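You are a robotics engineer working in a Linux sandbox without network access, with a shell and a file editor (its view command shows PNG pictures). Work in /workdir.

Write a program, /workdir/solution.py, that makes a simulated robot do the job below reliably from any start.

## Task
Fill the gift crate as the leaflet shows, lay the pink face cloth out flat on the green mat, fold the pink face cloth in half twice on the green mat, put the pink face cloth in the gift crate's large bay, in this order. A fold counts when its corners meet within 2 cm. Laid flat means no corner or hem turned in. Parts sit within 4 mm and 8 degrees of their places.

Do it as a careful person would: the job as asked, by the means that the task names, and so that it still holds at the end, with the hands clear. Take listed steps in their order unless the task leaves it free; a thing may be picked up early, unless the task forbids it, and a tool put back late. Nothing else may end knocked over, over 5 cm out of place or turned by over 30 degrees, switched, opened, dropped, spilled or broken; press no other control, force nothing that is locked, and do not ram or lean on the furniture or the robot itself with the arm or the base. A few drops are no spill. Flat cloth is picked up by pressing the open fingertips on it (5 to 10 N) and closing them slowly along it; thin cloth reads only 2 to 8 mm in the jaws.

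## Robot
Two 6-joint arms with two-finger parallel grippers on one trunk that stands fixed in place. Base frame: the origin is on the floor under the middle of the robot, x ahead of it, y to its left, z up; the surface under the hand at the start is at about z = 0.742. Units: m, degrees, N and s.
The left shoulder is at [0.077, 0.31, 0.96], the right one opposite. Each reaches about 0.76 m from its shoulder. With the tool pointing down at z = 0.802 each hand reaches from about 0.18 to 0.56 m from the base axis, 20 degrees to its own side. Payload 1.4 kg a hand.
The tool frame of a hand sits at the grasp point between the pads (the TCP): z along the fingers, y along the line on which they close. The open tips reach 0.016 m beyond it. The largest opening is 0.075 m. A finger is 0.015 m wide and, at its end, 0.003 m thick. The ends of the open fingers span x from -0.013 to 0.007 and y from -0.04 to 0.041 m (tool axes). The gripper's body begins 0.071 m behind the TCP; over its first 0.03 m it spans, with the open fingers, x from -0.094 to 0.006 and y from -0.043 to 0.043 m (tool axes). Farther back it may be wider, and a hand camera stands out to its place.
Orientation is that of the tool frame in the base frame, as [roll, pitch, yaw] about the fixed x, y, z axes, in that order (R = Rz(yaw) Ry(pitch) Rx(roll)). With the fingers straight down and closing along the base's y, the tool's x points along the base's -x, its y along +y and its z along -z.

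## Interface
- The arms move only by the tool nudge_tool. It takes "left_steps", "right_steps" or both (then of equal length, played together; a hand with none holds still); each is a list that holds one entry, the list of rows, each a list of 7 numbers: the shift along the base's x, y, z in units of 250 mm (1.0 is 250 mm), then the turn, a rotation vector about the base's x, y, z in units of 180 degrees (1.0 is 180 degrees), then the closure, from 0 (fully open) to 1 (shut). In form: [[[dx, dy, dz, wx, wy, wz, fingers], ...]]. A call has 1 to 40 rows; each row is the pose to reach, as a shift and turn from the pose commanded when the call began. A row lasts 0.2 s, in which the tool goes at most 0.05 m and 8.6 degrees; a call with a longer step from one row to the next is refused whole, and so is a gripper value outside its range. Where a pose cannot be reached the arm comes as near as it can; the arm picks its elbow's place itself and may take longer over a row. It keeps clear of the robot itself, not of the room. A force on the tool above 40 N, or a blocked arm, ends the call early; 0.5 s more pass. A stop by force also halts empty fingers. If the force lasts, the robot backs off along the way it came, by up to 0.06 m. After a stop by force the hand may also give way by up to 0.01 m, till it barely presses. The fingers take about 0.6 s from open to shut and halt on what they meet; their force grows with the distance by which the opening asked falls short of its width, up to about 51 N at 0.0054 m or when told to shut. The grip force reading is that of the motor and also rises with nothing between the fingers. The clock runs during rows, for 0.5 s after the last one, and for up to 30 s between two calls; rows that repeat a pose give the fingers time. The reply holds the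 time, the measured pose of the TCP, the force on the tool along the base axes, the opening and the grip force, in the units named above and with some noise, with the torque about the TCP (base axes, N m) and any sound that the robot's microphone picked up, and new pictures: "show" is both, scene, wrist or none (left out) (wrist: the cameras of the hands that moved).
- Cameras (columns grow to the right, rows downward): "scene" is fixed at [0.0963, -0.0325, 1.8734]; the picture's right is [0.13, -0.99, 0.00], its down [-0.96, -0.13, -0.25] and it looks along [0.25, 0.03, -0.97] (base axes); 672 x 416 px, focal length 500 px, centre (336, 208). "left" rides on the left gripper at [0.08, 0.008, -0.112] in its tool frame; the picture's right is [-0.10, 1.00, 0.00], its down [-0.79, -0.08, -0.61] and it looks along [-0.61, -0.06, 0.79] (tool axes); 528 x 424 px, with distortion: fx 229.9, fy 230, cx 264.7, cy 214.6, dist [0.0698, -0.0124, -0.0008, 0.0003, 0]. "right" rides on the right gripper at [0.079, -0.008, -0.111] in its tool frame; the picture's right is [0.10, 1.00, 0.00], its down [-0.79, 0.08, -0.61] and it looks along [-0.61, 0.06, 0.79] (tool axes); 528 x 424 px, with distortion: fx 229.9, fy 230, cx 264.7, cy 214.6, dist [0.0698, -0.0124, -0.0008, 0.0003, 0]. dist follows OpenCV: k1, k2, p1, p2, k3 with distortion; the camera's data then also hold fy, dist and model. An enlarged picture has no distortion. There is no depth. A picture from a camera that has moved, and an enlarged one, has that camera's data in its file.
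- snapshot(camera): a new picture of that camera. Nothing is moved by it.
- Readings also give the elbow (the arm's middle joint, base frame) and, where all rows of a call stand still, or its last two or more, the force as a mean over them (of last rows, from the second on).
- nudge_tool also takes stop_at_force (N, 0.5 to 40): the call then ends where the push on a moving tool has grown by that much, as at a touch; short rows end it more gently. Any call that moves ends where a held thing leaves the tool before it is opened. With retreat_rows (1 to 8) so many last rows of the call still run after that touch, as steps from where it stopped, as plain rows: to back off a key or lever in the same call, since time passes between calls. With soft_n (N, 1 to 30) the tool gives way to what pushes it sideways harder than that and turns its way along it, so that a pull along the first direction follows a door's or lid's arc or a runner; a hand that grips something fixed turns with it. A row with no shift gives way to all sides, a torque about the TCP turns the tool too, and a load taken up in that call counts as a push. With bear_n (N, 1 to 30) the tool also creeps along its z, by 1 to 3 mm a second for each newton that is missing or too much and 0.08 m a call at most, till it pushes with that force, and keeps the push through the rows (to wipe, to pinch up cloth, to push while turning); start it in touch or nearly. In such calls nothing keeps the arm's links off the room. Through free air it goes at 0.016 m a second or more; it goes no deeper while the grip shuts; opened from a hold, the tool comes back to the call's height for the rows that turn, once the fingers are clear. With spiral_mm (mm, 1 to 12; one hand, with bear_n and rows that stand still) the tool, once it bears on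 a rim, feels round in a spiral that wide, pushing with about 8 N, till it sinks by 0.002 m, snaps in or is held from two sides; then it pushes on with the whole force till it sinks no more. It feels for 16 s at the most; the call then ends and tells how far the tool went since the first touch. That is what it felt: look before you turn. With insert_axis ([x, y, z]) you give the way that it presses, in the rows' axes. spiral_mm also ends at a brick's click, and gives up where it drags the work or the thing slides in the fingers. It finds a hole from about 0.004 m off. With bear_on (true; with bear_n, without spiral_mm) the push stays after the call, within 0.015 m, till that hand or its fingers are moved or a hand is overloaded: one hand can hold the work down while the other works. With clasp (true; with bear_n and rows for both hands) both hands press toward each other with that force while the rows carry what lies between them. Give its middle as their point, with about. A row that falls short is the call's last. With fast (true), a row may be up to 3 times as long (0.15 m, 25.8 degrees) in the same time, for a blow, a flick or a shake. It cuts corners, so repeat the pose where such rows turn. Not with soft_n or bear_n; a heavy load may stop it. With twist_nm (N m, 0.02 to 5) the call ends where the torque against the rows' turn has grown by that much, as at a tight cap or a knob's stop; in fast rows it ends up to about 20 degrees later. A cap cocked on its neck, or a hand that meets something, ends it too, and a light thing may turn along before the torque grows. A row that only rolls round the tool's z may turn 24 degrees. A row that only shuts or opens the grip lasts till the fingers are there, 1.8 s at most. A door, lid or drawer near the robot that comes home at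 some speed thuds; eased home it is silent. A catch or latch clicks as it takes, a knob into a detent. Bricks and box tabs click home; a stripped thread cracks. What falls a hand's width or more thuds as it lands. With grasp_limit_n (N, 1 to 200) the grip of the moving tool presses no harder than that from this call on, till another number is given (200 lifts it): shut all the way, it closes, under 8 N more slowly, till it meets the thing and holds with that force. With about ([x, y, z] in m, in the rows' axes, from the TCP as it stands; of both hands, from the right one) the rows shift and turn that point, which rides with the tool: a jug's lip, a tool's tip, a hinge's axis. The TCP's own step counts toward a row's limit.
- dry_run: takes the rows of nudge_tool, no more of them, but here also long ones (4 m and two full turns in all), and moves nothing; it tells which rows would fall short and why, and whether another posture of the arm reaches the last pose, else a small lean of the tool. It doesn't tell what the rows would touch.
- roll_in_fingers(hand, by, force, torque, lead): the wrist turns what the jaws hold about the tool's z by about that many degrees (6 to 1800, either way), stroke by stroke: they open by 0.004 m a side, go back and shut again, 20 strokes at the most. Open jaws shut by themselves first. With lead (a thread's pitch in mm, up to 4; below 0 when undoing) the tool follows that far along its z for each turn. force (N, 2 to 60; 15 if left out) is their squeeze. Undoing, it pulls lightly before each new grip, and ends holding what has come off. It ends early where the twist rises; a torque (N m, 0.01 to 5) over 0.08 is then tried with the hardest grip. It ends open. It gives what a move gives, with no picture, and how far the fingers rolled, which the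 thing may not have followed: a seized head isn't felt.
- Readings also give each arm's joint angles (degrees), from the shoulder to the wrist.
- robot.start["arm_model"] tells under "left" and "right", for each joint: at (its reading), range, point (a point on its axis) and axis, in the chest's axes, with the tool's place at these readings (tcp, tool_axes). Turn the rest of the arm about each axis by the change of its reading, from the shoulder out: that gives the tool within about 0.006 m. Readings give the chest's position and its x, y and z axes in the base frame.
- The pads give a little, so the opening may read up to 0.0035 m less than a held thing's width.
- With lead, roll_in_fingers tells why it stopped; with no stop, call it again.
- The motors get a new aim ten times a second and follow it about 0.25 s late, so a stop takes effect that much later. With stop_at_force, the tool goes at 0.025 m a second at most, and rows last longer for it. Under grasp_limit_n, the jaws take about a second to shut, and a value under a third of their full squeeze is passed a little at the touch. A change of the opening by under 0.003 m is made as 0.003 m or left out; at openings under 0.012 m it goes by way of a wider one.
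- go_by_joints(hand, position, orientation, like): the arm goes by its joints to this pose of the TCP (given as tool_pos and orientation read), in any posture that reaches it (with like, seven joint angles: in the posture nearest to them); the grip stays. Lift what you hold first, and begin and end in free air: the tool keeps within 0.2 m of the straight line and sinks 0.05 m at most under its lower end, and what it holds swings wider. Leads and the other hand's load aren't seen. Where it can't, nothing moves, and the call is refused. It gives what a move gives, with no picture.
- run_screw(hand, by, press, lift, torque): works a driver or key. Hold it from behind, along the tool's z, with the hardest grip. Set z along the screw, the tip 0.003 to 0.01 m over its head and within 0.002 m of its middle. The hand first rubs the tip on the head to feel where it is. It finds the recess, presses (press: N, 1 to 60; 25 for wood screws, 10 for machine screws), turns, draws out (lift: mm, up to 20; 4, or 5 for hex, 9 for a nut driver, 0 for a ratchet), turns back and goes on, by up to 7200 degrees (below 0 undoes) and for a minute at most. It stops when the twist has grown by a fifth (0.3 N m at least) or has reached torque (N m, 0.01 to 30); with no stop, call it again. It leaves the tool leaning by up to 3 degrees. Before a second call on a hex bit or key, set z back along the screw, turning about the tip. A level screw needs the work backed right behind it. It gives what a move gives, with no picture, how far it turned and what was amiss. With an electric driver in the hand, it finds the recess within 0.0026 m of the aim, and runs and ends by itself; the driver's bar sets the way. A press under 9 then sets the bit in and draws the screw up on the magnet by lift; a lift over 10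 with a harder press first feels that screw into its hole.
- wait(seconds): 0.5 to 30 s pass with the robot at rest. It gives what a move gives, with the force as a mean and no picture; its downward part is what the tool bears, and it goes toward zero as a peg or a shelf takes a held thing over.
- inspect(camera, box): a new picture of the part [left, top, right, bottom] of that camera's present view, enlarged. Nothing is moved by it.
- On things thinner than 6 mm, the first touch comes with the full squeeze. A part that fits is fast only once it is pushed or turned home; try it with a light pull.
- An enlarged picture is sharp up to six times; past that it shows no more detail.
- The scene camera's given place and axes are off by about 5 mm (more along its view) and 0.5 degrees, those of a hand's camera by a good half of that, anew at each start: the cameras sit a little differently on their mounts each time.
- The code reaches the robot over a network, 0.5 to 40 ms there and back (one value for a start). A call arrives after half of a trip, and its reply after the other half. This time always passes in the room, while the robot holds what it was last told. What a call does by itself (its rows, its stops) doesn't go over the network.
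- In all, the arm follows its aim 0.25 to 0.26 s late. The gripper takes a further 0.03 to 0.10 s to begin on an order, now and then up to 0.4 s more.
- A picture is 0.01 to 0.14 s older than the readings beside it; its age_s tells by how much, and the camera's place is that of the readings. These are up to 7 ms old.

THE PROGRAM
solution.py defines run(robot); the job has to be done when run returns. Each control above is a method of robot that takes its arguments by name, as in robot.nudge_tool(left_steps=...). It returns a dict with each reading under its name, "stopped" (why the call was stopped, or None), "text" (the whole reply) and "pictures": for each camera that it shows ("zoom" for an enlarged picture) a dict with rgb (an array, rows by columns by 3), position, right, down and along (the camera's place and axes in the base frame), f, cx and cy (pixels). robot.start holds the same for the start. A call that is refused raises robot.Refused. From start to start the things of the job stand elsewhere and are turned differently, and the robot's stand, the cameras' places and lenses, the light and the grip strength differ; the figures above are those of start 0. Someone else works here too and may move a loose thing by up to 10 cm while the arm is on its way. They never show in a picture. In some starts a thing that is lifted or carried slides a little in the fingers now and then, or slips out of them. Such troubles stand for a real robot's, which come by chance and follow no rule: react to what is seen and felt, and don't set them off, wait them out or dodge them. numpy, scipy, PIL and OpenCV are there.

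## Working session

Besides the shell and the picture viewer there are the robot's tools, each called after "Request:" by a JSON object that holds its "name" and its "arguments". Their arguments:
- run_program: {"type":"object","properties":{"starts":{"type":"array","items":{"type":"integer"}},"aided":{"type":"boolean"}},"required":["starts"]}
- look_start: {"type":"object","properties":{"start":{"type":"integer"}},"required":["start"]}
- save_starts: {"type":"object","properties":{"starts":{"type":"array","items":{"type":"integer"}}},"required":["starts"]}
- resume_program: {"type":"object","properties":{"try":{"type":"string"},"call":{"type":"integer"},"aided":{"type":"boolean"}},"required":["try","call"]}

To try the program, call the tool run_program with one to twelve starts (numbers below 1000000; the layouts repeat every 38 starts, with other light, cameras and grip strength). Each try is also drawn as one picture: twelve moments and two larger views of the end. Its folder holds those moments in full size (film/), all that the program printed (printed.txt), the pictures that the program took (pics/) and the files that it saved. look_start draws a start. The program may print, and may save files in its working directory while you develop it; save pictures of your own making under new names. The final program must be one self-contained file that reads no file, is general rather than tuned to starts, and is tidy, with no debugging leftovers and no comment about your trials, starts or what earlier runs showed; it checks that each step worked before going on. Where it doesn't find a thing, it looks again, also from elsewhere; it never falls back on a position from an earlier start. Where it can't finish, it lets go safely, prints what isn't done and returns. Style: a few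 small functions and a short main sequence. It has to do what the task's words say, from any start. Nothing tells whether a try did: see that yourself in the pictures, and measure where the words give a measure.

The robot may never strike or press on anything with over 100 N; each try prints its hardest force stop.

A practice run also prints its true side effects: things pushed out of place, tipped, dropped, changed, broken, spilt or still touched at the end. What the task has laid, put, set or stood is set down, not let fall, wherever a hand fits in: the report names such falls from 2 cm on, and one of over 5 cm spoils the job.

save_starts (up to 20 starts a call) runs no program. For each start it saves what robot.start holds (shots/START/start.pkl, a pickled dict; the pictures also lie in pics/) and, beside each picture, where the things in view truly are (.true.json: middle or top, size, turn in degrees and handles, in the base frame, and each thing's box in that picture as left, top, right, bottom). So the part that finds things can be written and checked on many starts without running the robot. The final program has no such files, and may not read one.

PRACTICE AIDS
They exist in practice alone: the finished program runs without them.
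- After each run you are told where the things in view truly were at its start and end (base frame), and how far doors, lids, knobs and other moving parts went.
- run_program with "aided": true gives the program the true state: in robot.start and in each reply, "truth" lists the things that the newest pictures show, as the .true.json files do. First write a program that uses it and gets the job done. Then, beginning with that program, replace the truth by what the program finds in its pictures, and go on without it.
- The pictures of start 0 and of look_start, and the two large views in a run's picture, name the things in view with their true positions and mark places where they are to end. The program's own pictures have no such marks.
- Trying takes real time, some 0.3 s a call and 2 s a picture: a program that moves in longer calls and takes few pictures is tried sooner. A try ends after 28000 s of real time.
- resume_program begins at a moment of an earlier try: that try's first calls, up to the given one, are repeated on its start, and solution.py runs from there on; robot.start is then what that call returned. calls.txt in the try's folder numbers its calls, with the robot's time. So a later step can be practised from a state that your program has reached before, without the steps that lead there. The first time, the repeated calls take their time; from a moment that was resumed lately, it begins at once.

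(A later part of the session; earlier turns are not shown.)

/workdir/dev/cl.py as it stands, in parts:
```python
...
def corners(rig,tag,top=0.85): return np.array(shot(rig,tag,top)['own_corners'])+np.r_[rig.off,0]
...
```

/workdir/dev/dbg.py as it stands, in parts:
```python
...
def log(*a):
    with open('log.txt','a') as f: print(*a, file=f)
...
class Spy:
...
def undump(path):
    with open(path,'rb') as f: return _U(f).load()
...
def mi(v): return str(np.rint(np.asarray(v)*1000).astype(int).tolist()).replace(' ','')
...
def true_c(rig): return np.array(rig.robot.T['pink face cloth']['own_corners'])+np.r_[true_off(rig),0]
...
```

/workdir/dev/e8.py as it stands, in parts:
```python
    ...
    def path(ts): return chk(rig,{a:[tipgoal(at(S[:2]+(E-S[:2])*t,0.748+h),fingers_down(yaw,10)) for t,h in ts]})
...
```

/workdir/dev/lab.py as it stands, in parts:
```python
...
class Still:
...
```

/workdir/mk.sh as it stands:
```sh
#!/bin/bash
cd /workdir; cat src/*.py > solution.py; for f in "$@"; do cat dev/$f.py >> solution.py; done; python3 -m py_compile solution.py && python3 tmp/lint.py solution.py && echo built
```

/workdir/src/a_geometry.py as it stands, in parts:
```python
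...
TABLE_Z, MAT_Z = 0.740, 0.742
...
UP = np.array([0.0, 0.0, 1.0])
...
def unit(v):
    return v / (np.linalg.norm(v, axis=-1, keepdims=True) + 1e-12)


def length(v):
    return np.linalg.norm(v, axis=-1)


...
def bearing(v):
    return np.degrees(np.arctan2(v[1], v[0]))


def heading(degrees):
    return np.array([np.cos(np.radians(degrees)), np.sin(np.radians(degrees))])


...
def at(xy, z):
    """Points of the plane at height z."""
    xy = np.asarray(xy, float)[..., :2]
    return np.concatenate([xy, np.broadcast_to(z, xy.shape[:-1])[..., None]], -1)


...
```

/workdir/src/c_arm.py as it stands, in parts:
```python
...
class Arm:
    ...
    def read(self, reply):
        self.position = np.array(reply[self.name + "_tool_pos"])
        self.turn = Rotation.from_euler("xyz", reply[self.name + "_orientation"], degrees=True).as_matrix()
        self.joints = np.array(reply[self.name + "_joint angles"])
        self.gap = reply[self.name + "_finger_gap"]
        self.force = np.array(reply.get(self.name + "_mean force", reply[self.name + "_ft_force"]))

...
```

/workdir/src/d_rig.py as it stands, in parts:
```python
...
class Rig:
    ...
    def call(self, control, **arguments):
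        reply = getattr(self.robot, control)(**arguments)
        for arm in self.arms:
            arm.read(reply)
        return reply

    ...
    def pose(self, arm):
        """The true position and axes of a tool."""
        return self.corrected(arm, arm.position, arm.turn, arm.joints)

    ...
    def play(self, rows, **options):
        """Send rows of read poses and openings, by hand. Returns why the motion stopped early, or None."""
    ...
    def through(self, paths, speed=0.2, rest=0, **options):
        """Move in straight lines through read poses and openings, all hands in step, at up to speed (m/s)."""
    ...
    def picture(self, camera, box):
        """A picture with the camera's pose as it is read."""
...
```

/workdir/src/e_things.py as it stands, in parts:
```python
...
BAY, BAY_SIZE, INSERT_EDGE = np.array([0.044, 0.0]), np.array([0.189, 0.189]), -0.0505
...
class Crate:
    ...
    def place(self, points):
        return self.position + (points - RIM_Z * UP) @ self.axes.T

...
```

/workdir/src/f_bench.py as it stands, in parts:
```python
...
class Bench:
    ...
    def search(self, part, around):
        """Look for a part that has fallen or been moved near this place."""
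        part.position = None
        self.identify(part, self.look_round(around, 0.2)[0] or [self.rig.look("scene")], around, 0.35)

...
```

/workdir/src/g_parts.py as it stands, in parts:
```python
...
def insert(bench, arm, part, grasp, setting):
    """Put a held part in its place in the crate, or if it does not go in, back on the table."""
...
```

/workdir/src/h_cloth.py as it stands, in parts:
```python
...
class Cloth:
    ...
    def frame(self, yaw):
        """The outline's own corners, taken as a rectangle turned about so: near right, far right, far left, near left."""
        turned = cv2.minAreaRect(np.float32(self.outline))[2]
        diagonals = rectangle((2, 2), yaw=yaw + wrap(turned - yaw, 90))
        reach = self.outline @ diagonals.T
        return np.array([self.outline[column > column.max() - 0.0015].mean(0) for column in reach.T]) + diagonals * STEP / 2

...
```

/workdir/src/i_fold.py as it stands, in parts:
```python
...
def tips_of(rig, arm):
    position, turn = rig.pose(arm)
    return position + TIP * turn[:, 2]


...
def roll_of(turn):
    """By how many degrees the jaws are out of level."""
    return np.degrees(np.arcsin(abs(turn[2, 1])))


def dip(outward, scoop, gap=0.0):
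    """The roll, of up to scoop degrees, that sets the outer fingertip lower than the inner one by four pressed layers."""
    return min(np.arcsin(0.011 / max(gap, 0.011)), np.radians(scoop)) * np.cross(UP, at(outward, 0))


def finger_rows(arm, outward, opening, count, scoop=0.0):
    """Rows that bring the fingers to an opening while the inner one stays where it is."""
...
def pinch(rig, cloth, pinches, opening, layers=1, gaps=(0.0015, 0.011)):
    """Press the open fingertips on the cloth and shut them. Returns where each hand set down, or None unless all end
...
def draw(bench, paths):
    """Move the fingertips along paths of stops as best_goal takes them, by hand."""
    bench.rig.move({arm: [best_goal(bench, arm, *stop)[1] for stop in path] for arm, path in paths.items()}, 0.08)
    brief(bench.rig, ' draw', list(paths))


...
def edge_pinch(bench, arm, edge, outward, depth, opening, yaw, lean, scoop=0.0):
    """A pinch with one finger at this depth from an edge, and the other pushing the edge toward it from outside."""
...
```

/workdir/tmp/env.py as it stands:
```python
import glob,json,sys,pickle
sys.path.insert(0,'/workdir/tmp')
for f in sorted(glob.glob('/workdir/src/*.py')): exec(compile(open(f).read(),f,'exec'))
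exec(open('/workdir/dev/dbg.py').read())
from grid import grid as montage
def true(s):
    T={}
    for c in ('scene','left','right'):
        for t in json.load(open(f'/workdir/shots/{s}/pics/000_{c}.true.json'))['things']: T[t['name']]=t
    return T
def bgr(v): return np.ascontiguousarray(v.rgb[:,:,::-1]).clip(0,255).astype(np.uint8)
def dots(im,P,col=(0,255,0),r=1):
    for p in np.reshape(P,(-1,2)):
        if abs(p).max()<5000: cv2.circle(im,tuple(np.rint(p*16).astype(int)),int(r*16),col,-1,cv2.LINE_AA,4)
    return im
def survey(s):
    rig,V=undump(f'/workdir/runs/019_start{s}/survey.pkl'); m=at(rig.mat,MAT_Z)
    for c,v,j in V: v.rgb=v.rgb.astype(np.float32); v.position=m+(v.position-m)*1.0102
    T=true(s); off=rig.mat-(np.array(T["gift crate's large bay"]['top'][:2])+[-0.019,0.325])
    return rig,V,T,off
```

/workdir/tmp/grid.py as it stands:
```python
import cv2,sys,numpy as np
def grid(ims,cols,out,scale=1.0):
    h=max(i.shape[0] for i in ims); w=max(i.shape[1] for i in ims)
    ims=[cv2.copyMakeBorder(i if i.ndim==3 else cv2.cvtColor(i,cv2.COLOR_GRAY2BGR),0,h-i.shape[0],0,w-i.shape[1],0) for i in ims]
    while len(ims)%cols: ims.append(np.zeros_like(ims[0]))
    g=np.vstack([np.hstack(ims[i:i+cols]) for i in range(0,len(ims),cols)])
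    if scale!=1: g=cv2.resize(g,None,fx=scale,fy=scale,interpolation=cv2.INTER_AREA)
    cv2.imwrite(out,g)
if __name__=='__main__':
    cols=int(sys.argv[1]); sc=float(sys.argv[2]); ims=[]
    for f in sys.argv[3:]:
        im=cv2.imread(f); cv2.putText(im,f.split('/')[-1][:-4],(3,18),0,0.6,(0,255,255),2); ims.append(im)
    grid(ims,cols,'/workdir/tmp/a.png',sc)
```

```bash
cd /workdir; tmp/S 042 | cut -c1-330; for s in 0 5 14 20; do echo == $s; grep -E "PEEK|CARRY|MISS" runs/042_start$s/log.txt | cut -c1-130; done
```

```text
== 0
 @22 A0.32 S0; g4.6/3.5 @55 A1.05 FLAT S1; g5.2/3.8 @94 A0.54 s8/7 s11/15 S2 30[-6,-14] 21[6,-4] 01[5,263] 32[-7,253]
 g9.0 @148 A0.26 s26/24 S3 30[-13,-16] 21[4,-4] 01[18,15] 32[1,3] MAX 24
 h=0 depth=0.05 drag=3 sc30 g11.3
== 1
 @22 A0.30 S0; g4.2/3.4 !force !force !force @56 A0.36 S0; g4.6/3.0 !force !force !force @91 A0.42 S0; g3.8/3.8 !force !force @127 A0.42 @142 A0.42 S0; g4.2/3.4 @176 A0.87 S0; g3.8/3.8 @210 A0.89 S0; g3.8/4.2 @243 A0.88 S0; g4.6/4.2 @276 A0.87 S0; g4.2/4.2 @309 A0.86 S0; g4.2/4.2
== 11
 @22 A0.34 S0; g4.2/3.4 @56 A1.06 FLAT S1; g4.6/3.4 @94 A0.54 s11/10 s17/16 S2 30[1,-16] 21[8,-6] 01[1,266] 32[-6,256]
 g8.6 @146 A0.27 s18/24 S3 30[3,-13] 21[5,-6] 01[-9,13] 32[-11,6] MAX 24
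 h=0 depth=0.042 drag=3 sc30 g12.4 depth=0.042 drag=0 sc30 g14.5
== 12
 @22 A0.33 S0; g0.0/4.9 @53 A0.44 S0; g4.6/4.2 @87 A1.06 FLAT S1; g4.2/3.4 @125 A0.54 s15/13 s14/17 S2 30[-3,-17] 21[13,-2] 01[-19,267] 32[-35,252]
 g6.1 @177 A0.26 s10/10 S3 30[-7,-3] 21[9,-3] 01[10,2] 32[-6,2] MAX 10
 h=30 depth=0.042 drag=3 sc30 g9.1 depth=0.05 drag=3 sc30 g10.6 depth=0.05 drag=3 sc30 g13.7 depth=0.05 drag=3 sc30 g14.4 depth=0.042 drag=0 sc30 g15.6
== 14
 @22 A0.34 S0; g4.8/3.4 @57 A1.06 FLAT S1; g4.2/3.6 @94 A0.54 s7/4 s8/10 S2 30[1,-10] 21[4,-1] 01[13,266] 32[10,257]
 g5.9 @146 A0.26 s15/14 S3 30[-7,-11] 21[0,-1] 01[11,7] 32[4,-3] MAX 14
 h=-25 depth=0.042 drag=0 sc30 g10.6
== 15
 @22 A0.30 S0; g4.4/3.0 @57 A1.05 FLAT S1; g3.8/3.2 @96 A0.53 s4/5 s11/14 S2 30[-1,-14] 21[-4,-3] 01[-10,264] 32[-7,253]
 g8.8 @147 A0.27 s31/30 S3 30[-15,-14] 21[-6,-3] 01[11,22] 32[2,11] MAX 30
 h=30 depth=0.05 drag=3 sc30 g12.0
== 19
 @22 A0.35 S0; g0.0/5.0 @55 A0.41 S0; g4.5/4.2 !take @90 A1.07 FLAT S1; g5.4/3.8 @130 A0.54 s8/7 s4/12 S2 30[-1,-12] 21[7,2] 01[19,256] 32[11,242]
 g7.4 @184 A0.27 s16/24 S3 30[8,-14] 21[2,2] 01[-8,-8] 32[-2,-24] MAX 24
 h=0 depth=0.042 drag=0 sc30 g13.1 depth=0.042 drag=3 sc30 g15.7 depth=0.042 drag=0 sc30 g15.5
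== 20
 @22 A0.34 S0; g4.1/3.1 @56 A1.06 FLAT S1; g4.4/3.4 @95 A0.54 s23/14 s23/23 S2 30[-12,-20] 21[12,-8] 01[13,266] 32[-11,254]
 g6.5 @149 A0.27 s23/21 S3 30[-5,-10] 21[8,-8] 01[8,13] 32[-5,11] MAX 21
 h=30 depth=0.042 drag=0 sc30 g10.9
== 21
 @22 A0.33 S0; g4.0/3.0 @55 A1.06 FLAT S1; g3.0/3.2 @92 A0.53 s2/2 s8/11 S2 30[1,-11] 21[-2,0] 01[8,267] 32[11,256]
 g9.1 @144 A0.27 s16/17 S3 30[6,-14] 21[-3,0] 01[6,7] 32[15,-7] MAX 17
 h=0 depth=0.042 drag=0 sc30 g10.4 depth=0.05 drag=0 sc30 g13.1
== 3
 @22 A0.34 S0; g4.5/3.4 @56 A1.07 FLAT S1; g3.4/3.4 !robot @94 A0.54 s11/9 s9/14 S2 30[-4,-13] 21[9,-2] 01[-4,267] 32[-17,256]
 g5.9 @147 A0.26 s12/13 S3 30[-2,-6] 21[6,-2] 01[12,4] 32[4,0] MAX 13
 h=0 depth=0.05 drag=0 sc30 g11.2
== 5
 @22 A0.33 S0; g4.2/3.2 @57 A1.07 FLAT S1; g3.9/3.7 @96 A0.54 s14/12 s12/16 S2 30[1,-16] 21[9,-8] 01[10,265] 32[2,257]
 g6.7 @148 A0.27 s7/10 S3 30[-1,-6] 21[6,-8] 01[3,-2] 32[-4,0] MAX 10
 h=-25 depth=0.042 drag=0 sc30 g10.0 depth=0.042 drag=0 sc30 g13.3
== 6
 @22 A0.33 S0; g4.6/3.4 @57 A1.02 S0; g3.8/3.8 @90 A1.05 FLAT S1; g4.2/3.0 @130 A0.53 s10/5 s2/8 S2 30[-1,-8] 21[0,5] 01[-4,266] 32[-5,253]
 g9.9 @181 A0.27 s19/18 S3 30[0,-12] 21[-3,5] 01[6,17] 32[9,0] MAX 18
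 h=-50 depth=0.05 drag=3 sc30 g10.6
== 0
 PEEK first  c1[267,-189,3] 2[4,-4,8] 3[5,-1,22] 0[18,15,29] top 0.789 MAX 24 cen[68,83,-124] roll 1 gap 75.1
CARRY hang -50 depth 0.05 drag 3 scoop 30
 PEEK pinch  c1[282,-167,6] 2[2,-2,13] 3[0,-4,28] 0[10,27,39] top 0.787 MAX 33 cen[21,25,3] roll 31 gap 11.3
 PEEK hang   c1[278,-56,165] 2[-1,6,6] 3[-3,15,20] 0[4,46,6] top 0.928 MAX 46 cen[22,3,-34] roll -20 gap 10.4
 PEEK half   c1[391,-418,90] 2[-4,6,11] 3[-4,14,22] 0[5,44,13] top 0.854 MAX 44 cen[17,14,-30] roll -12 gap 10.1
 PEEK laid   c1[400,-443,10] 2[-2,-4,17] 3[-5,-4,31] 0[10,24,42] top 0.794 MAX 32 cen[15,22,0] roll 31 gap 9.9
 PEEK open   c1[391,-470,20] 2[-1,0,8] 3[1,5,37] 0[-2,33,35] top 0.799 MAX 33 cen[15,16,3] roll 15 gap 55.1
 PEEK drag   c1[392,-469,21] 2[-1,0,9] 3[1,7,37] 0[-3,35,35] top 0.8 MAX 35 cen[15,12,5] roll 12 gap 55.1
 PEEK end    c1[363,-490,6] 2[17,-1,19] 3[28,8,20] 0[24,32,24] top 0.777 MAX 40 cen[9,5,-72] roll 12 gap 55.1
== 5
 PEEK first  c1[265,-185,3] 2[6,-8,5] 3[2,-8,10] 0[3,-2,18] top 0.774 MAX 10 cen[91,89,-157] roll 0 gap 75.0
CARRY hang 0 depth 0.042 drag 0 scoop 30
 PEEK pinch  c1[278,-173,3] 2[4,3,6] 3[-9,2,32] 0[-4,17,43] top 0.788 MAX 17 cen[28,27,5] roll 31 gap 10.0
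 PEEK hang   c1[289,-83,163] 2[-8,8,-7] 3[-17,17,18] 0[-15,36,16] top 0.93 MAX 39 cen[24,1,-34] roll 1 gap 9.2
 PEEK half   c1[392,-441,94] 2[-7,10,-7] 3[-15,15,18] 0[-11,33,21] top 0.863 MAX 35 cen[25,8,-31] roll 11 gap 9.2
 PEEK laid   c1[403,-436,35] 2[-11,6,-11] 3[-20,-1,10] 0[-15,15,19] top 0.796 MAX 21 cen[26,11,0] roll 31 gap 9.2
 PEEK open   c1[391,-452,39] 2[-6,5,-5] 3[-14,4,14] 0[-16,14,17] top 0.799 MAX 21 cen[24,6,-1] roll 19 gap 46.8
 PEEK end    c1[378,-468,49] 2[3,6,2] 3[-4,10,4] 0[-6,19,6] top 0.799 MAX 20 cen[17,14,-69] roll 15 gap 47.4
CARRY hang -25 depth 0.042 drag 0 scoop 30
 PEEK pinch  c1[385,-464,42] 2[-3,12,3] 3[-8,18,5] 0[-9,37,7] top 0.798 MAX 38 cen[21,13,6] roll 29 gap 13.3
 PEEK hang   c1[387,-316,199] 2[-2,11,-8] 3[-7,17,-12] 0[-7,27,-27] top 0.941 MAX 28 cen[18,1,-15] roll -23 gap 12.6
 PEEK half   c1[381,-430,135] 2[-2,12,-3] 3[-7,20,-5] 0[-7,36,-14] top 0.877 MAX 37 cen[17,0,-16] roll -2 gap 12.4
 PEEK laid   c1[390,-458,49] 2[-2,11,6] 3[-6,18,8] 0[-7,34,7] top 0.804 MAX 35 cen[18,1,2] roll 31 gap 12.4
 PEEK open   c1[391,-472,53] 2[-11,25,-1] 3[-16,33,1] 0[-19,47,0] top 0.806 MAX 51 cen[17,2,5] roll 18 gap 46.8
 PEEK end    c1[410,-500,35] 2[-26,47,25] 3[-32,55,28] 0[-36,70,27] top 0.807 MAX 79 cen[14,9,-67] roll 15 gap 47.3
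== 14
 PEEK first  c1[268,-150,3] 2[0,-1,7] 3[4,-4,14] 0[11,7,23] top 0.773 MAX 14 cen[91,93,-115] roll 1 gap 75.0
CARRY hang -50 depth 0.042 drag 0 scoop 30
 PEEK pinch  c1[287,-137,5] 2[-7,-1,17] 3[-7,6,39] 0[5,18,38] top 0.786 MAX 22 cen[27,29,4] roll 31 gap 10.6
 PEEK hang   c1[291,-23,156] 2[-9,12,11] 3[-8,34,25] 0[3,40,15] top 0.923 MAX 40 cen[24,-1,-41] roll -14 gap 9.8
 PEEK half   c1[399,-374,91] 2[-8,13,17] 3[-8,34,31] 0[2,41,21] top 0.864 MAX 41 cen[19,13,-36] roll -11 gap 9.2
 PEEK laid   c1[412,-396,9] 2[-12,-1,18] 3[-13,4,43] 0[-3,15,41] top 0.794 MAX 18 cen[15,22,-1] roll 31 gap 9.0
 PEEK open   c1[406,-407,40] 2[-6,4,12] 3[1,8,24] 0[2,27,23] top 0.806 MAX 27 cen[15,19,1] roll 19 gap 46.8
 PEEK end    c1[374,-446,27] 2[7,7,3] 3[34,23,13] 0[31,40,17] top 0.786 MAX 51 cen[7,21,-73] roll 15 gap 47.3
== 20
 PEEK first  c1[271,-176,3] 2[8,-8,6] 3[3,3,13] 0[8,13,18] top 0.775 MAX 21 cen[92,90,-115] roll 1 gap 75.1
CARRY hang -25 depth 0.042 drag 0 scoop 30
 PEEK pinch  c1[286,-157,3] 2[6,-1,0] 3[-8,9,40] 0[-1,21,41] top 0.786 MAX 23 cen[28,28,3] roll 31 gap 10.9
 PEEK hang   c1[288,-49,151] 2[7,-1,4] 3[-13,38,16] 0[-3,46,9] top 0.927 MAX 48 cen[28,2,-33] roll -23 gap 10.5
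 PEEK half   c1[385,-442,87] 2[7,-1,3] 3[-6,29,33] 0[2,38,28] top 0.863 MAX 39 cen[21,12,-33] roll -2 gap 10.5
 PEEK laid   c1[393,-445,16] 2[11,-3,-1] 3[-4,7,36] 0[8,23,40] top 0.798 MAX 26 cen[18,14,-1] roll 31 gap 10.2
 PEEK open   c1[384,-455,29] 2[7,-2,-1] 3[1,15,29] 0[2,29,28] top 0.8 MAX 31 cen[18,15,2] roll 19 gap 46.6
 PEEK end    c1[379,-462,41] 2[6,-4,0] 3[8,18,21] 0[8,31,19] top 0.804 MAX 35 cen[13,24,-68] roll 15 gap 46.9
```

```bash
cd /workdir && python3 tmp/grid.py 7 0.9 $(for s in 0 5 14 20; do ls runs/042_start$s/w0[2-8]*.jpg | (cat; ls runs/042_start$s/w01*.jpg) | head -7; done)
```

```text
(no output)
```

View /workdir/tmp/a.png

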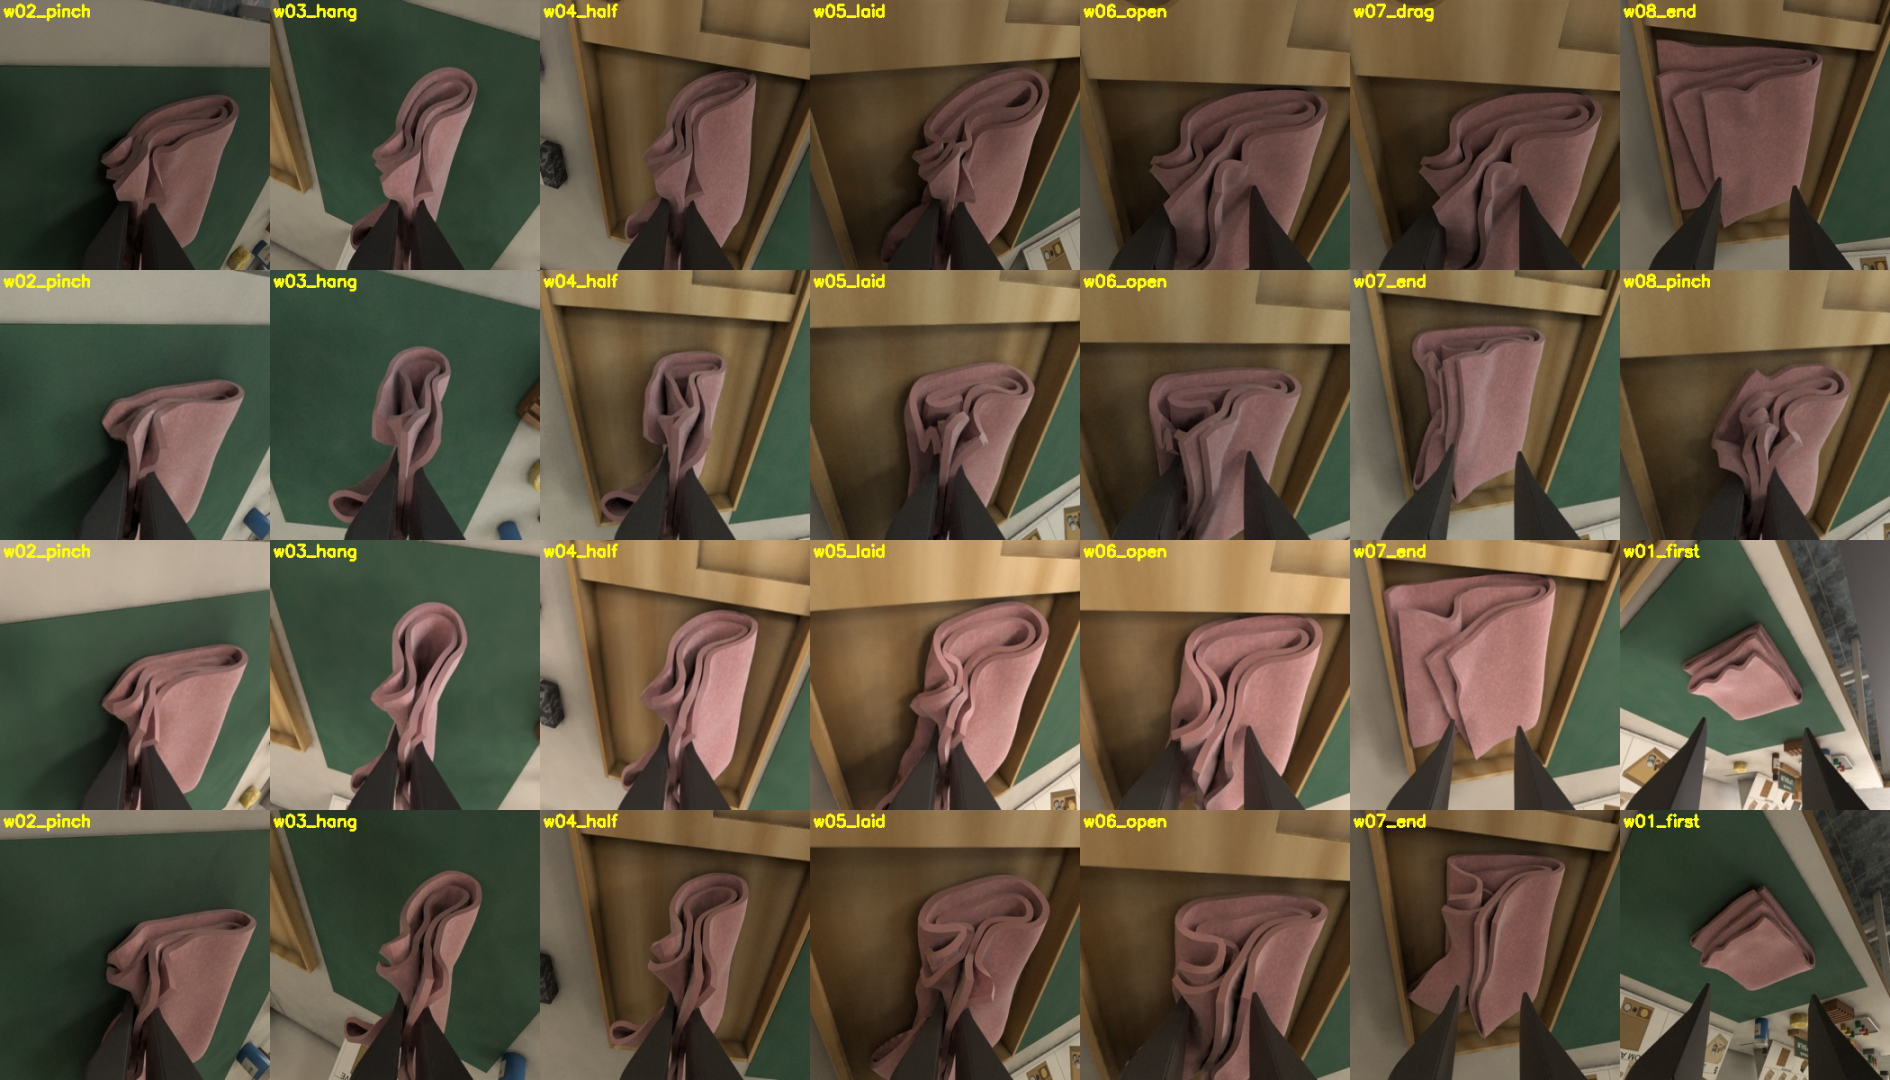

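```bash
cd /workdir && head -48 runs/042_start1/log.txt | cut -c1-220; python3 - <<'E'
import sys; sys.path.insert(0,'tmp')
from env import *
for f in sorted(glob.glob('runs/042_start1/c*.pkl')):
    m,V,T=undump(f); print(f[-8:],T['pink face cloth']['own_corners'])
E
python3 tmp/grid.py 5 0.9 runs/042_start1/c*.png
```

```text
 22    36 CLOTH 0.305  [57,170,132,214] [208,211] mid [41,39] | open 0.32 top 0.801 30[65,5] 21[90,-111] 01[42,92] 32[17,208] c1[355,160]
STATE st22 call 22
STAGE 0
 22    36 grips [(4.83, 1), (3.37, -1), (3.24, -1), (2.04, 1)]
 touch  l [449,242,748] f[-1,1,2] gap39.5 r [446,75,749] f[-4,-5,1] gap40.3
 shut  l [456,236,747] f[-2,0,9] gap4.2 r [452,82,746] f[-2,-1,8] gap3.4
  TEXT 35 nudge_tool stopped in row 4 (left hand): the force on the tool passed its limit at 52 N (the readings are from after the stop); the commanded pose is now the measured one
  TEXT 36 nudge_tool stopped in row 3 (left hand): the force on the tool passed its limit at 44 N (the readings are from after the stop); the commanded pose is now the measured one
 draw stopped in row 3 (left hand): the force on the tool passed its limit a l [450,242,762] f[4,1,-13] gap4.2 r [444,74,780] f[-5,-6,0] gap3.4
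  TEXT 37 nudge_tool stopped in row 3 (left hand): the force on the tool passed its limit at 45 N (the readings are from after the stop); the commanded pose is now the measured one
 draw stopped in row 3 (left hand): the force on the tool passed its limit a l [438,242,761] f[-2,1,-9] gap4.2 r [436,70,787] f[-4,-4,0] gap3.4
 37    65 roll [1, 0]
  film open 0.38 0.796 30[56,-16] 21[84,-125] 01[34,94] 32[6,203] c1[354,160]
 56   106 CLOTH 0.356  [65,167,141,225] [214,217] mid [42,37] | open 0.38 top 0.796 30[56,-16] 21[84,-125] 01[34,94] 32[6,203] c1[354,160]
STATE st56 call 56
STAGE 0
 56   106 grips [(3.79, 1), (3.67, -1), (2.61, 1), (2.59, -1)]
 touch  l [458,235,749] f[0,0,2] gap40.3 r [438,63,748] f[-2,-2,2] gap40.3
 shut  l [462,236,748] f[-3,1,9] gap4.6 r [442,66,746] f[-2,-1,8] gap3.0
  TEXT 70 nudge_tool stopped in row 4 (left hand): the force on the tool passed its limit at 44 N (the readings are from after the stop); the commanded pose is now the measured one
  TEXT 71 nudge_tool stopped in row 3 (left hand): the force on the tool passed its limit at 41 N (the readings are from after the stop); the commanded pose is now the measured one
 draw stopped in row 3 (left hand): the force on the tool passed its limit a l [439,240,789] f[1,0,-16] gap4.2 r [441,65,819] f[-5,-5,-1] gap3.0
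  TEXT 72 nudge_tool stopped in row 3 (left hand): the force on the tool passed its limit at 46 N (the readings are from after the stop); the commanded pose is now the measured one
 draw stopped in row 3 (left hand): the force on the tool passed its limit a l [433,239,789] f[-1,1,-15] gap4.2 r [432,65,828] f[-4,-4,0] gap3.0
 72   135 roll [2, 3]
  film open 0.43 0.796 30[46,-14] 21[96,-131] 01[42,92] 32[-8,209] c1[354,160]
 91   175 CLOTH 0.416  [48,218,127,233] [249,226] mid [42,48] | open 0.43 top 0.796 30[46,-14] 21[96,-131] 01[42,92] 32[-8,209] c1[354,160]
STATE st91 call 91
STAGE 0
 91   175 grips [(3.63, -1), (3.34, 1), (3.34, 1), (2.89, 1)]
 touch  l [347,242,755] f[-1,0,4] gap39.9 r [447,64,749] f[-4,-3,1] gap40.3
 shut  l [353,237,754] f[-1,0,8] gap3.8 r [451,69,747] f[-1,0,9] gap3.8
  TEXT 107 nudge_tool stopped in row 11 (left hand): the force on the tool passed its limit at 58 N (the readings are from after the stop); the commanded pose is now the measured one
 draw stopped in row 11 (left hand): the force on the tool passed its limit  l [385,222,925] f[8,-1,-16] gap3.0 r [402,60,939] f[1,3,-3] gap2.7
  TEXT 108 nudge_tool stopped in row 8 (left hand): the force on the tool passed its limit at 40 N (the readings are from after the stop); the commanded pose is now the measured one
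 draw stopped in row 8 (left hand): the force on the tool passed its limit a l [449,216,927] f[6,-1,-12] gap3.0 r [464,45,937] f[4,7,-1] gap2.7
108   207 roll [1, 7]
  film open 0.39 0.786 30[59,-106] 21[106,-98] 01[13,210] 32[-34,202] c1[363,103]
127   246 CLOTH 0.417  [60,301,66,296] [288,322] mid [38,44] | open 0.39 top 0.786 30[59,-106] 21[106,-98] 01[13,210] 32[-34,202] c1[363,103]
142   277 CLOTH 0.417  [60,290,75,297] [278,323] mid [38,42] | open 0.39 top 0.786 30[59,-106] 21[106,-98] 01[13,210] 32[-34,202] c1[363,103]
STATE st142 call 142
STAGE 0
142   277 grips [(4.8, -1), (4.31, 1), (3.91, -1), (3.84, -1)]
 touch  l [388,298,748] f[0,0,2] gap39.9 r [384,114,751] f[-2,-3,3] gap39.9
 shut  l [392,293,747] f[-1,0,9] gap4.2 r [388,119,748] f[-1,-1,8] gap3.4
 draw  l [523,213,995] f[-12,0,-17] gap3.8 r [549,5,1011] f[-5,-3,-3] gap2.7
 draw  l [329,218,780] f[3,0,-2] gap3.8 r [305,5,766] f[3,3,-1] gap2.7
157   318 roll [1, 0]
c022.pkl [[0.397, 0.252, 0.748], [0.355, 0.16, 0.745], [0.445, 0.049, 0.745], [0.462, 0.257, 0.747]]
c056.pkl [[0.388, 0.254, 0.745], [0.354, 0.16, 0.745], [0.438, 0.035, 0.745], [0.444, 0.238, 0.74]]
c091.pkl [[0.396, 0.252, 0.747], [0.354, 0.16, 0.745], [0.45, 0.029, 0.754], [0.442, 0.238, 0.74]]
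c127.pkl [[0.376, 0.313, 0.745], [0.363, 0.103, 0.745], [0.469, 0.005, 0.745], [0.435, 0.207, 0.74]]
c142.pkl [[0.376, 0.313, 0.745], [0.363, 0.103, 0.745], [0.469, 0.005, 0.745], [0.435, 0.207, 0.74]]
c176.pkl [[0.303, 0.243, 0.745], [0.281, -0.018, 0.747], [0.533, -0.046, 0.75], [0.428, 0.189, 0.74]]
c210.pkl [[0.303, 0.24, 0.746], [0.288, -0.023, 0.745], [0.546, -0.038, 0.75], [0.428, 0.189, 0.74]]
c243.pkl [[0.306, 0.24, 0.745], [0.289, -0.02, 0.746], [0.547, -0.037, 0.75], [0.428, 0.189, 0.74]]
c276.pkl [[0.306, 0.24, 0.747], [0.287, -0.021, 0.745], [0.542, -0.042, 0.751], [0.428, 0.189, 0.74]]
c309.pkl [[0.305, 0.249, 0.745], [0.292, -0.013, 0.746], [0.547, -0.032, 0.751], [0.428, 0.189, 0.74]]
```

View /workdir/tmp/a.png

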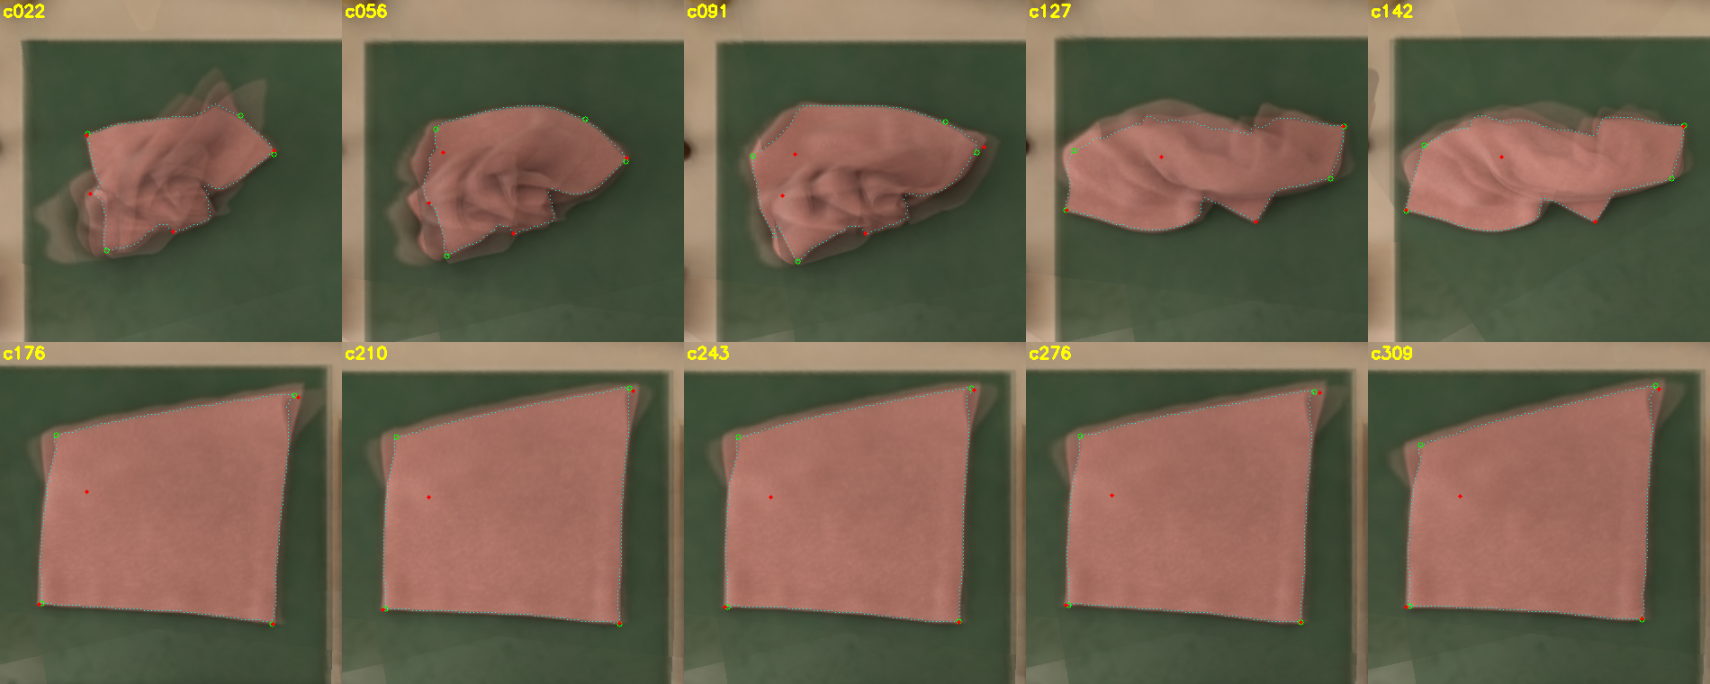

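```bash
cd /workdir
cat > tmp/f2.py <<'E'
import sys,glob,re,ast
import numpy as np
rows=[]
for d in sorted(glob.glob('/workdir/runs/039_*')+glob.glob('/workdir/runs/04[0-9]_*')):
    L=open(d+'/log.txt').read().split('\n'); 
    for i,l in enumerate(L):
        if 'film fold2' not in l: continue
        g=lambda l,k:np.array(ast.literal_eval(re.search(k+r'(\[.*?\])',l)[1]))
        pre=next(j for j in range(i,0,-1) if 'CLOTH' in L[j]); post=next((j for j in range(i,len(L)) if 'CLOTH' in L[j]),None)
        if post is None or 'MAX' not in L[post]: continue
        sh=next(L[j] for j in range(i,0,-1) if L[j].startswith(' shut')); tc=next(L[j] for j in range(i,0,-1) if L[j].startswith(' touch'))
        dr=next(L[j] for j in range(i,0,-1) if L[j].startswith(' draw')); sl=next(L[j] for j in range(i,0,-1) if L[j].startswith(' slid'))
        op=next(L[j] for j in range(i,len(L)) if 'film open' in L[j])
        if ' 01[' not in L[pre]: continue
        st=[x for x in L[pre:i] if 'STACK 2' in x]
        if len(st)<2 or 'bot' not in st[0]: continue
        e=[(g(s,'bot ')+g(s,'top '))/2 for s in st]
        a,b=g(L[pre],' 30'),g(L[pre],' 21'); A,B,C=g(L[post],' 30'),g(L[post],' 21'),g(L[post],' 01')
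        mid=C+A/2-B/2; Ah,Bh,Ch=g(l,' 30'),g(l,' 21'),g(l,' 01')
        print(d[14:],sh.split()[1],'gap',re.findall(r'gap([\d.]+)',sh)[0],re.findall(r'gap([\d.]+)',dr)[0],'pre',a,b,'est',e[1]-e[0],'slid',*re.findall(r'\[.*?\]',sl),'held',Ch+Ah/2-Bh/2,'mid',mid,'30',A,'slide',g(L[post],'c1')-g(l,'c1'),L[post].split()[-1])
E
python3 tmp/f2.py | sed 's/\[ */[/g; s/  */ /g; s/\. / /g; s/\.\]/]/g; s/_start/_/'
```

```text
039_1 l gap 6.8 6.1 pre [4 -17] [15 0] est [-3 0.5] slid [-3,12] [-7,4] held [5.5 40.5] mid [4 12.5] 30 [-1 -4] slide [0 0] 17
039_1 l gap 5.7 5.3 pre [-20 254] [-20 266] est [1 -1] slid [-4,4] [-2,2] held [10 -17] mid [9.5 -5 ] 30 [1 1] slide [0 0] 12
039_13 l gap 6.9 6.2 pre [4 -17] [7 -3] est [8.5 -1 ] slid [-4,6] [-1,3] held [15 15.5] mid [7.5 0 ] 30 [-1 -10] slide [0 0] 11
039_13 l gap 7.6 6.4 pre [3 -14] [19 -2] est [7.5 0 ] slid [-4,12] [0,2] held [6.5 32.5] mid [1 3.5] 30 [0 -4] slide [0 0] 16
039_14 r gap 8.4 7.6 pre [9 -11] [4 -2] est [-1 1.5] slid [0,4] [-1,4] held [10 43] mid [6 3] 30 [14 -15] slide [0 0] 21
039_14 r gap 7.3 5.9 pre [21 -3] [0 -12] est [-2 1.5] slid [-1,13] [-3,7] held [-11.5 -38 ] mid [-4 -12.5] 30 [18 -3] slide [-15 -46] 19
039_17 r gap 6.8 6.5 pre [-2 -15] [5 -2] est [-1.5 1.5] slid [0,2] [-2,3] held [8 46] mid [4 -10.5] 30 [-2 -7] slide [0 0] 16
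039_17 r gap 6.5 5.8 pre [8 267] [-8 253] est [-5.5 7 ] slid [-2,10] [-3,7] held [-14.5 18.5] mid [-15 3.5] 30 [11 14] slide [-3 -1] 22
039_2 r gap 8.6 7.0 pre [2 -12] [9 -2] est [-8.5 5.5] slid [-1,2] [-5,5] held [7 36] mid [3 5] 30 [5 -10] slide [0 0] 11
039_2 r gap 7.0 6.1 pre [0 256] [-1 267] est [-5.5 0 ] slid [-3,6] [-6,8] held [10.5 -21.5] mid [11.5 -5 ] 30 [-1 4] slide [0 0] 16
039_23 r gap 8.4 7.6 pre [6 -12] [7 -1] est [1 1.5] slid [-2,3] [-2,3] held [3.5 26.5] mid [-3.5 2 ] 30 [3 -8] slide [0 0] 10
039_23 r gap 8.0 6.2 pre [18 -7] [2 -12] est [-1 0] slid [-3,5] [-3,6] held [-10.5 -29.5] mid [-3.5 -4 ] 30 [14 -8] slide [-14 -40] 16
039_33 r gap 9.0 6.6 pre [4 -15] [9 -1] est [3 0.5] slid [-2,0] [0,0] held [5 21.5] mid [-4.5 2.5] 30 [1 -7] slide [0 0] 11
039_33 r gap 7.4 6.2 pre [22 255] [23 264] est [1.5 1 ] slid [-1,7] [-2,7] held [7.5 -24 ] mid [9.5 -8 ] 30 [4 -3] slide [-1 0] 16
039_5 r gap 7.6 5.0 pre [4 -14] [8 -5] est [1.5 1 ] slid [-2,7] [-2,6] held [5.5 11.5] mid [-3 3] 30 [5 -12] slide [0 0] 14
041_0 r gap 6.4 5.8 pre [1 -14] [5 -5] est [-1.5 1 ] slid [-1,5] [-2,4] held [6 30] mid [0 2.5] 30 [0 -5] slide [0 0] 7
041_11 r gap 7.1 6.3 pre [-5 -17] [10 -5] est [2 1.5] slid [-3,6] [-2,6] held [8 28.5] mid [-1.5 3.5] 30 [-7 -3] slide [1 0] 9
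041_14 r gap 9.0 4.5 pre [1 -13] [4 -3] est [1 1.5] slid [-1,2] [-1,2] held [13 12] mid [5.5 6 ] 30 [-3 -11] slide [0 0] 14
041_18 l gap 8.4 8.1 pre [2 -16] [3 -5] est [0.5 1 ] slid [-3,3] [-2,3] held [10 30.5] mid [5.5 6 ] 30 [-8 -15] slide [0 0] 18
041_18 l gap 8.7 7.2 pre [-9 266] [-32 256] est [-0.5 0 ] slid [-3,3] [-3,4] held [-2.5 24.5] mid [-3 5.5] 30 [13 4] slide [-2 -1] 14
041_2 r gap 8.6 6.8 pre [6 -256] [-8 -265] est [-5 0.5] slid [-1,8] [-6,10] held [0.5 -25 ] mid [5 -5.5] 30 [4 -1] slide [-11 -48] 11
041_20 r gap 6.5 5.1 pre [-17 -17] [7 -9] est [12 2.5] slid [-1,0] [0,0] held [1 30] mid [-8 5] 30 [-18 1] slide [0 0] 21
041_4 r gap 8.8 7.7 pre [3 -13] [3 0] est [0 1] slid [-1,2] [-3,2] held [8 27.5] mid [2.5 1 ] 30 [3 -12] slide [0 0] 12
041_5 r gap 9.2 8.3 pre [0 -14] [6 -4] est [0.5 1.5] slid [0,-3] [0,-3] held [9.5 32 ] mid [-2 0.5] 30 [-3 -9] slide [0 0] 9
041_6 l gap 6.8 6.5 pre [1 -15] [2 -3] est [5 1] slid [-3,4] [1,1] held [14 28] mid [8.5 -2 ] 30 [4 -9] slide [0 0] 13
041_7 l gap 6.1 6.0 pre [-5 -13] [5 -3] est [-0.5 2 ] slid [-3,-1] [-1,-1] held [10 42] mid [4 10] 30 [-7 -9] slide [0 0] 17
041_9 l gap 7.7 4.6 pre [-2 -17] [8 -6] est [1 1] slid [-3,2] [-1,3] held [3.5 23 ] mid [1.5 5.5] 30 [-9 -2] slide [0 0] 10
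042_0 r gap 9.0 4.6 pre [-6 -14] [6 -4] est [0.5 2 ] slid [0,-4] [0,-4] held [9 40] mid [9.5 9 ] 30 [-13 -16] slide [0 0] 24
042_11 r gap 8.6 4.2 pre [1 -16] [8 -6] est [5.5 2.5] slid [-2,-1] [0,-1] held [-3 16.5] mid [-10 9.5] 30 [3 -13] slide [0 0] 24
042_12 r gap 6.1 5.7 pre [-3 -17] [13 -2] est [8.5 2 ] slid [-1,2] [3,-1] held [10 29.5] mid [2 2] 30 [-7 -3] slide [1 0] 10
042_14 l gap 5.9 5.3 pre [1 -10] [4 -1] est [-1.5 0.5] slid [-1,2] [-2,1] held [17.5 46 ] mid [7.5 2 ] 30 [-7 -11] slide [0 -1] 14
042_15 l gap 8.8 8.2 pre [-1 -14] [-4 -3] est [1 1] slid [-1,-1] [-1,0] held [9.5 36 ] mid [6.5 16.5] 30 [-15 -14] slide [0 0] 30
042_19 r gap 7.4 6.9 pre [-1 -12] [7 2] est [-2.5 -3 ] slid [-2,3] [-2,2] held [2 69] mid [-5 -16] 30 [8 -14] slide [-1 0] 24
042_20 r gap 6.5 4.1 pre [-12 -20] [12 -8] est [-4 3] slid [-2,6] [-5,5] held [10 13] mid [1.5 12 ] 30 [-5 -10] slide [0 0] 21
042_21 r gap 9.1 8.6 pre [1 -11] [-2 0] est [5 1] slid [0,1] [2,-2] held [15.5 36.5] mid [10.5 0 ] 30 [6 -14] slide [0 0] 17
042_3 r gap 5.9 4.8 pre [-4 -13] [9 -2] est [-0.5 1.5] slid [-1,-2] [-1,-2] held [11 10] mid [8 2] 30 [-2 -6] slide [0 0] 13
042_5 r gap 6.7 5.0 pre [1 -16] [9 -8] est [1 1.5] slid [0,-1] [0,-1] held [7 8.5] mid [-0.5 -1 ] 30 [-1 -6] slide [-1 0] 10
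042_6 l gap 9.9 6.5 pre [-1 -8] [0 5] est [2.5 3.5] slid [-1,3] [-1,1] held [17.5 39 ] mid [7.5 8.5] 30 [0 -12] slide [0 0] 18
```

```bash
cd /workdir && cat dev/x7.py | head -8; cat > dev/x9.py <<'E'
def find_state(robot,files):
    for f in files:
        rig,extra=undump('/workdir/runs/'+f)
        if length(rig.right.position-np.array(robot.start['right_tool_pos']))<0.0006 and length(rig.left.position-np.array(robot.start['left_tool_pos']))<0.0006:
            rig.robot=Spy(robot); rig.call('wait',seconds=0.5); log('FROM',f); return rig,extra
def peek(rig,tag,quiet=False):
    v=rig.picture('right',[134,10,394,270]); rig.nobs=getattr(rig,'nobs',0)+1
    cv2.imwrite(f'w{rig.nobs:02d}_{tag}.jpg',cv2.resize(v.rgb[:,:,::-1].astype(np.uint8),(300,300),interpolation=cv2.INTER_AREA))
    t=rig.robot.T.get('pink face cloth'); c=true_c(rig); d=length(c[:,None,:2]-c[None,:,:2])
    log(f" PEEK {tag:6s} c1{mi(c[1]-[0,0,MAT_Z])} 2{mi(c[2]-c[1])} 3{mi(c[3]-c[1])} 0{mi(c[0]-c[1])} top {t['top_z']} MAX {d.max()*1000:.0f} roll {np.degrees(np.arcsin(rig.pose(rig.right)[1][2,1])):.0f} gap {rig.right.gap*1000:.1f}")
    return c
def carry(bench,cloth,corner,outward,to,hang,aside=-0.02,depth=0.05,low=0.759,scoop=30,end=-0.015):
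    rig,arm,crate=bench.rig,bench.rig.right,bench.crate; ahead=-crate.axes[:2,1]
    yaw,last_yaw=bearing(outward)+90,bearing(ahead)+90
    edge=corner+(0.065+aside)*heading(yaw); shift=0 if to=='bay' else 0.27
    spot=lambda y,z:crate.place(at(BAY+[aside-0.03*(to!='bay'),y+shift],z))
    log(f'CARRY {to} hang {hang} aside {aside} depth {depth} low {low} scoop {scoop}')
    if not pinch(rig,Still(cloth),{arm:edge_pinch(bench,arm,edge,outward,depth,depth+0.01,yaw,5,scoop)},depth+0.01,4,(0.0095,0.02)):
        log(' MISS'); return False
    peek(rig,'pinch'); start=tips_of(rig,arm)
    if to=='here': pass
    else:
        if hang is None:
            draw(bench,{arm:[(start+at(0.01*outward,0.02),yaw,5,0,dip(outward,scoop-10)),(spot(0.15,0.795),last_yaw,5,0,dip(ahead,scoop-25))]})
        else:
            draw(bench,{arm:[(start+0.04*UP,yaw,5,0,dip(outward,(2*scoop+hang)/3)),(start+at(-0.03*outward,0.125),yaw,5,0,dip(outward,hang)),(at(spot(0.15,0)[:2],0.9),last_yaw,5,0,dip(ahead,hang))]})
        peek(rig,'hang'); h=scoop-25 if hang is None else hang
        down=[(0.15,0.85,h)]*(hang is not None)+[(0.09,0.8,max(h,scoop-25)),(0.05,0.785,max(h,scoop-10)),(end+0.025,low+0.008,scoop),(end,low,scoop)]
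        down=[(spot(y,z),last_yaw,5,0,dip(ahead,r)) for y,z,r in down]
        draw(bench,{arm:down[:-2]}); peek(rig,'half')
        draw(bench,{arm:down[-2:]}); peek(rig,'laid')
    rig.play({arm:finger_rows(arm,ahead,depth+0.005,10,roll_of(rig.pose(arm)[1]))}); peek(rig,'open')
    rig.through({arm:[(arm.position+at(np.zeros(2),rise),arm.turn,arm.opening) for rise in (0.006,0.08)]},0.08)
    return True
def trials(bench,cloth,plan):
    rig=bench.rig; corners=cloth.frame(rig.mat_yaw); outward=unit(corners[:2].mean(0)-corners[2:].mean(0)); c=peek(rig,'first')
    for to,hang,kw in plan:
        corner=np.array([c[:,0].mean(),c[:,1].mean()-0.003])
        if carry(bench,cloth,corner,outward,to,hang,**kw) and to!='here': outward=-bench.crate.axes[:2,1]
        c=peek(rig,'end')
        if length(c[:,None,:2]-c[None,:,:2]).max()>0.03: return
STATES=['042_start5/st148.pkl','042_start3/st147.pkl','042_start12/st177.pkl','042_start14/st146.pkl']
E
cat > dev/y.py <<'E'
@guarded
def run(robot):
    rig,(bench,cloth)=find_state(robot,STATES)
    trials(bench,cloth,[('bay',None,{}),('mat',30,{}),('bay',0,{})])
E
./mk.sh dbg x9 y
```

```text
@guarded
def run(robot):
    rig,(bench,cloth)=load(robot,'/workdir/runs/037_start9/fold1.pkl'); rig.nobs=0
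    c=obs1(rig,'start',cloth.middle,0.17)
    for opening,ins,yaw in ((0.02,(0.02,0.024),0),(0.03,(0.02,0.028),0),(0.04,(0.02,0.032),0),(0.03,(0.028,0.02),75),(0.025,(0.012,0.022),0)):
        log('OPEN',opening,ins,yaw)
        P={arm:Pinch(best_goal(bench,arm,at(c[i,:2]+[ins[0],-arm.side*ins[1]],MAT_Z+0.008),-yaw*arm.side,15,30)[1]) for arm,i in zip(rig.arms,(3,2))}
        if not pinch(rig,Still(cloth),P,opening,2):
UNDEFINED Still in carry 2354
built
```

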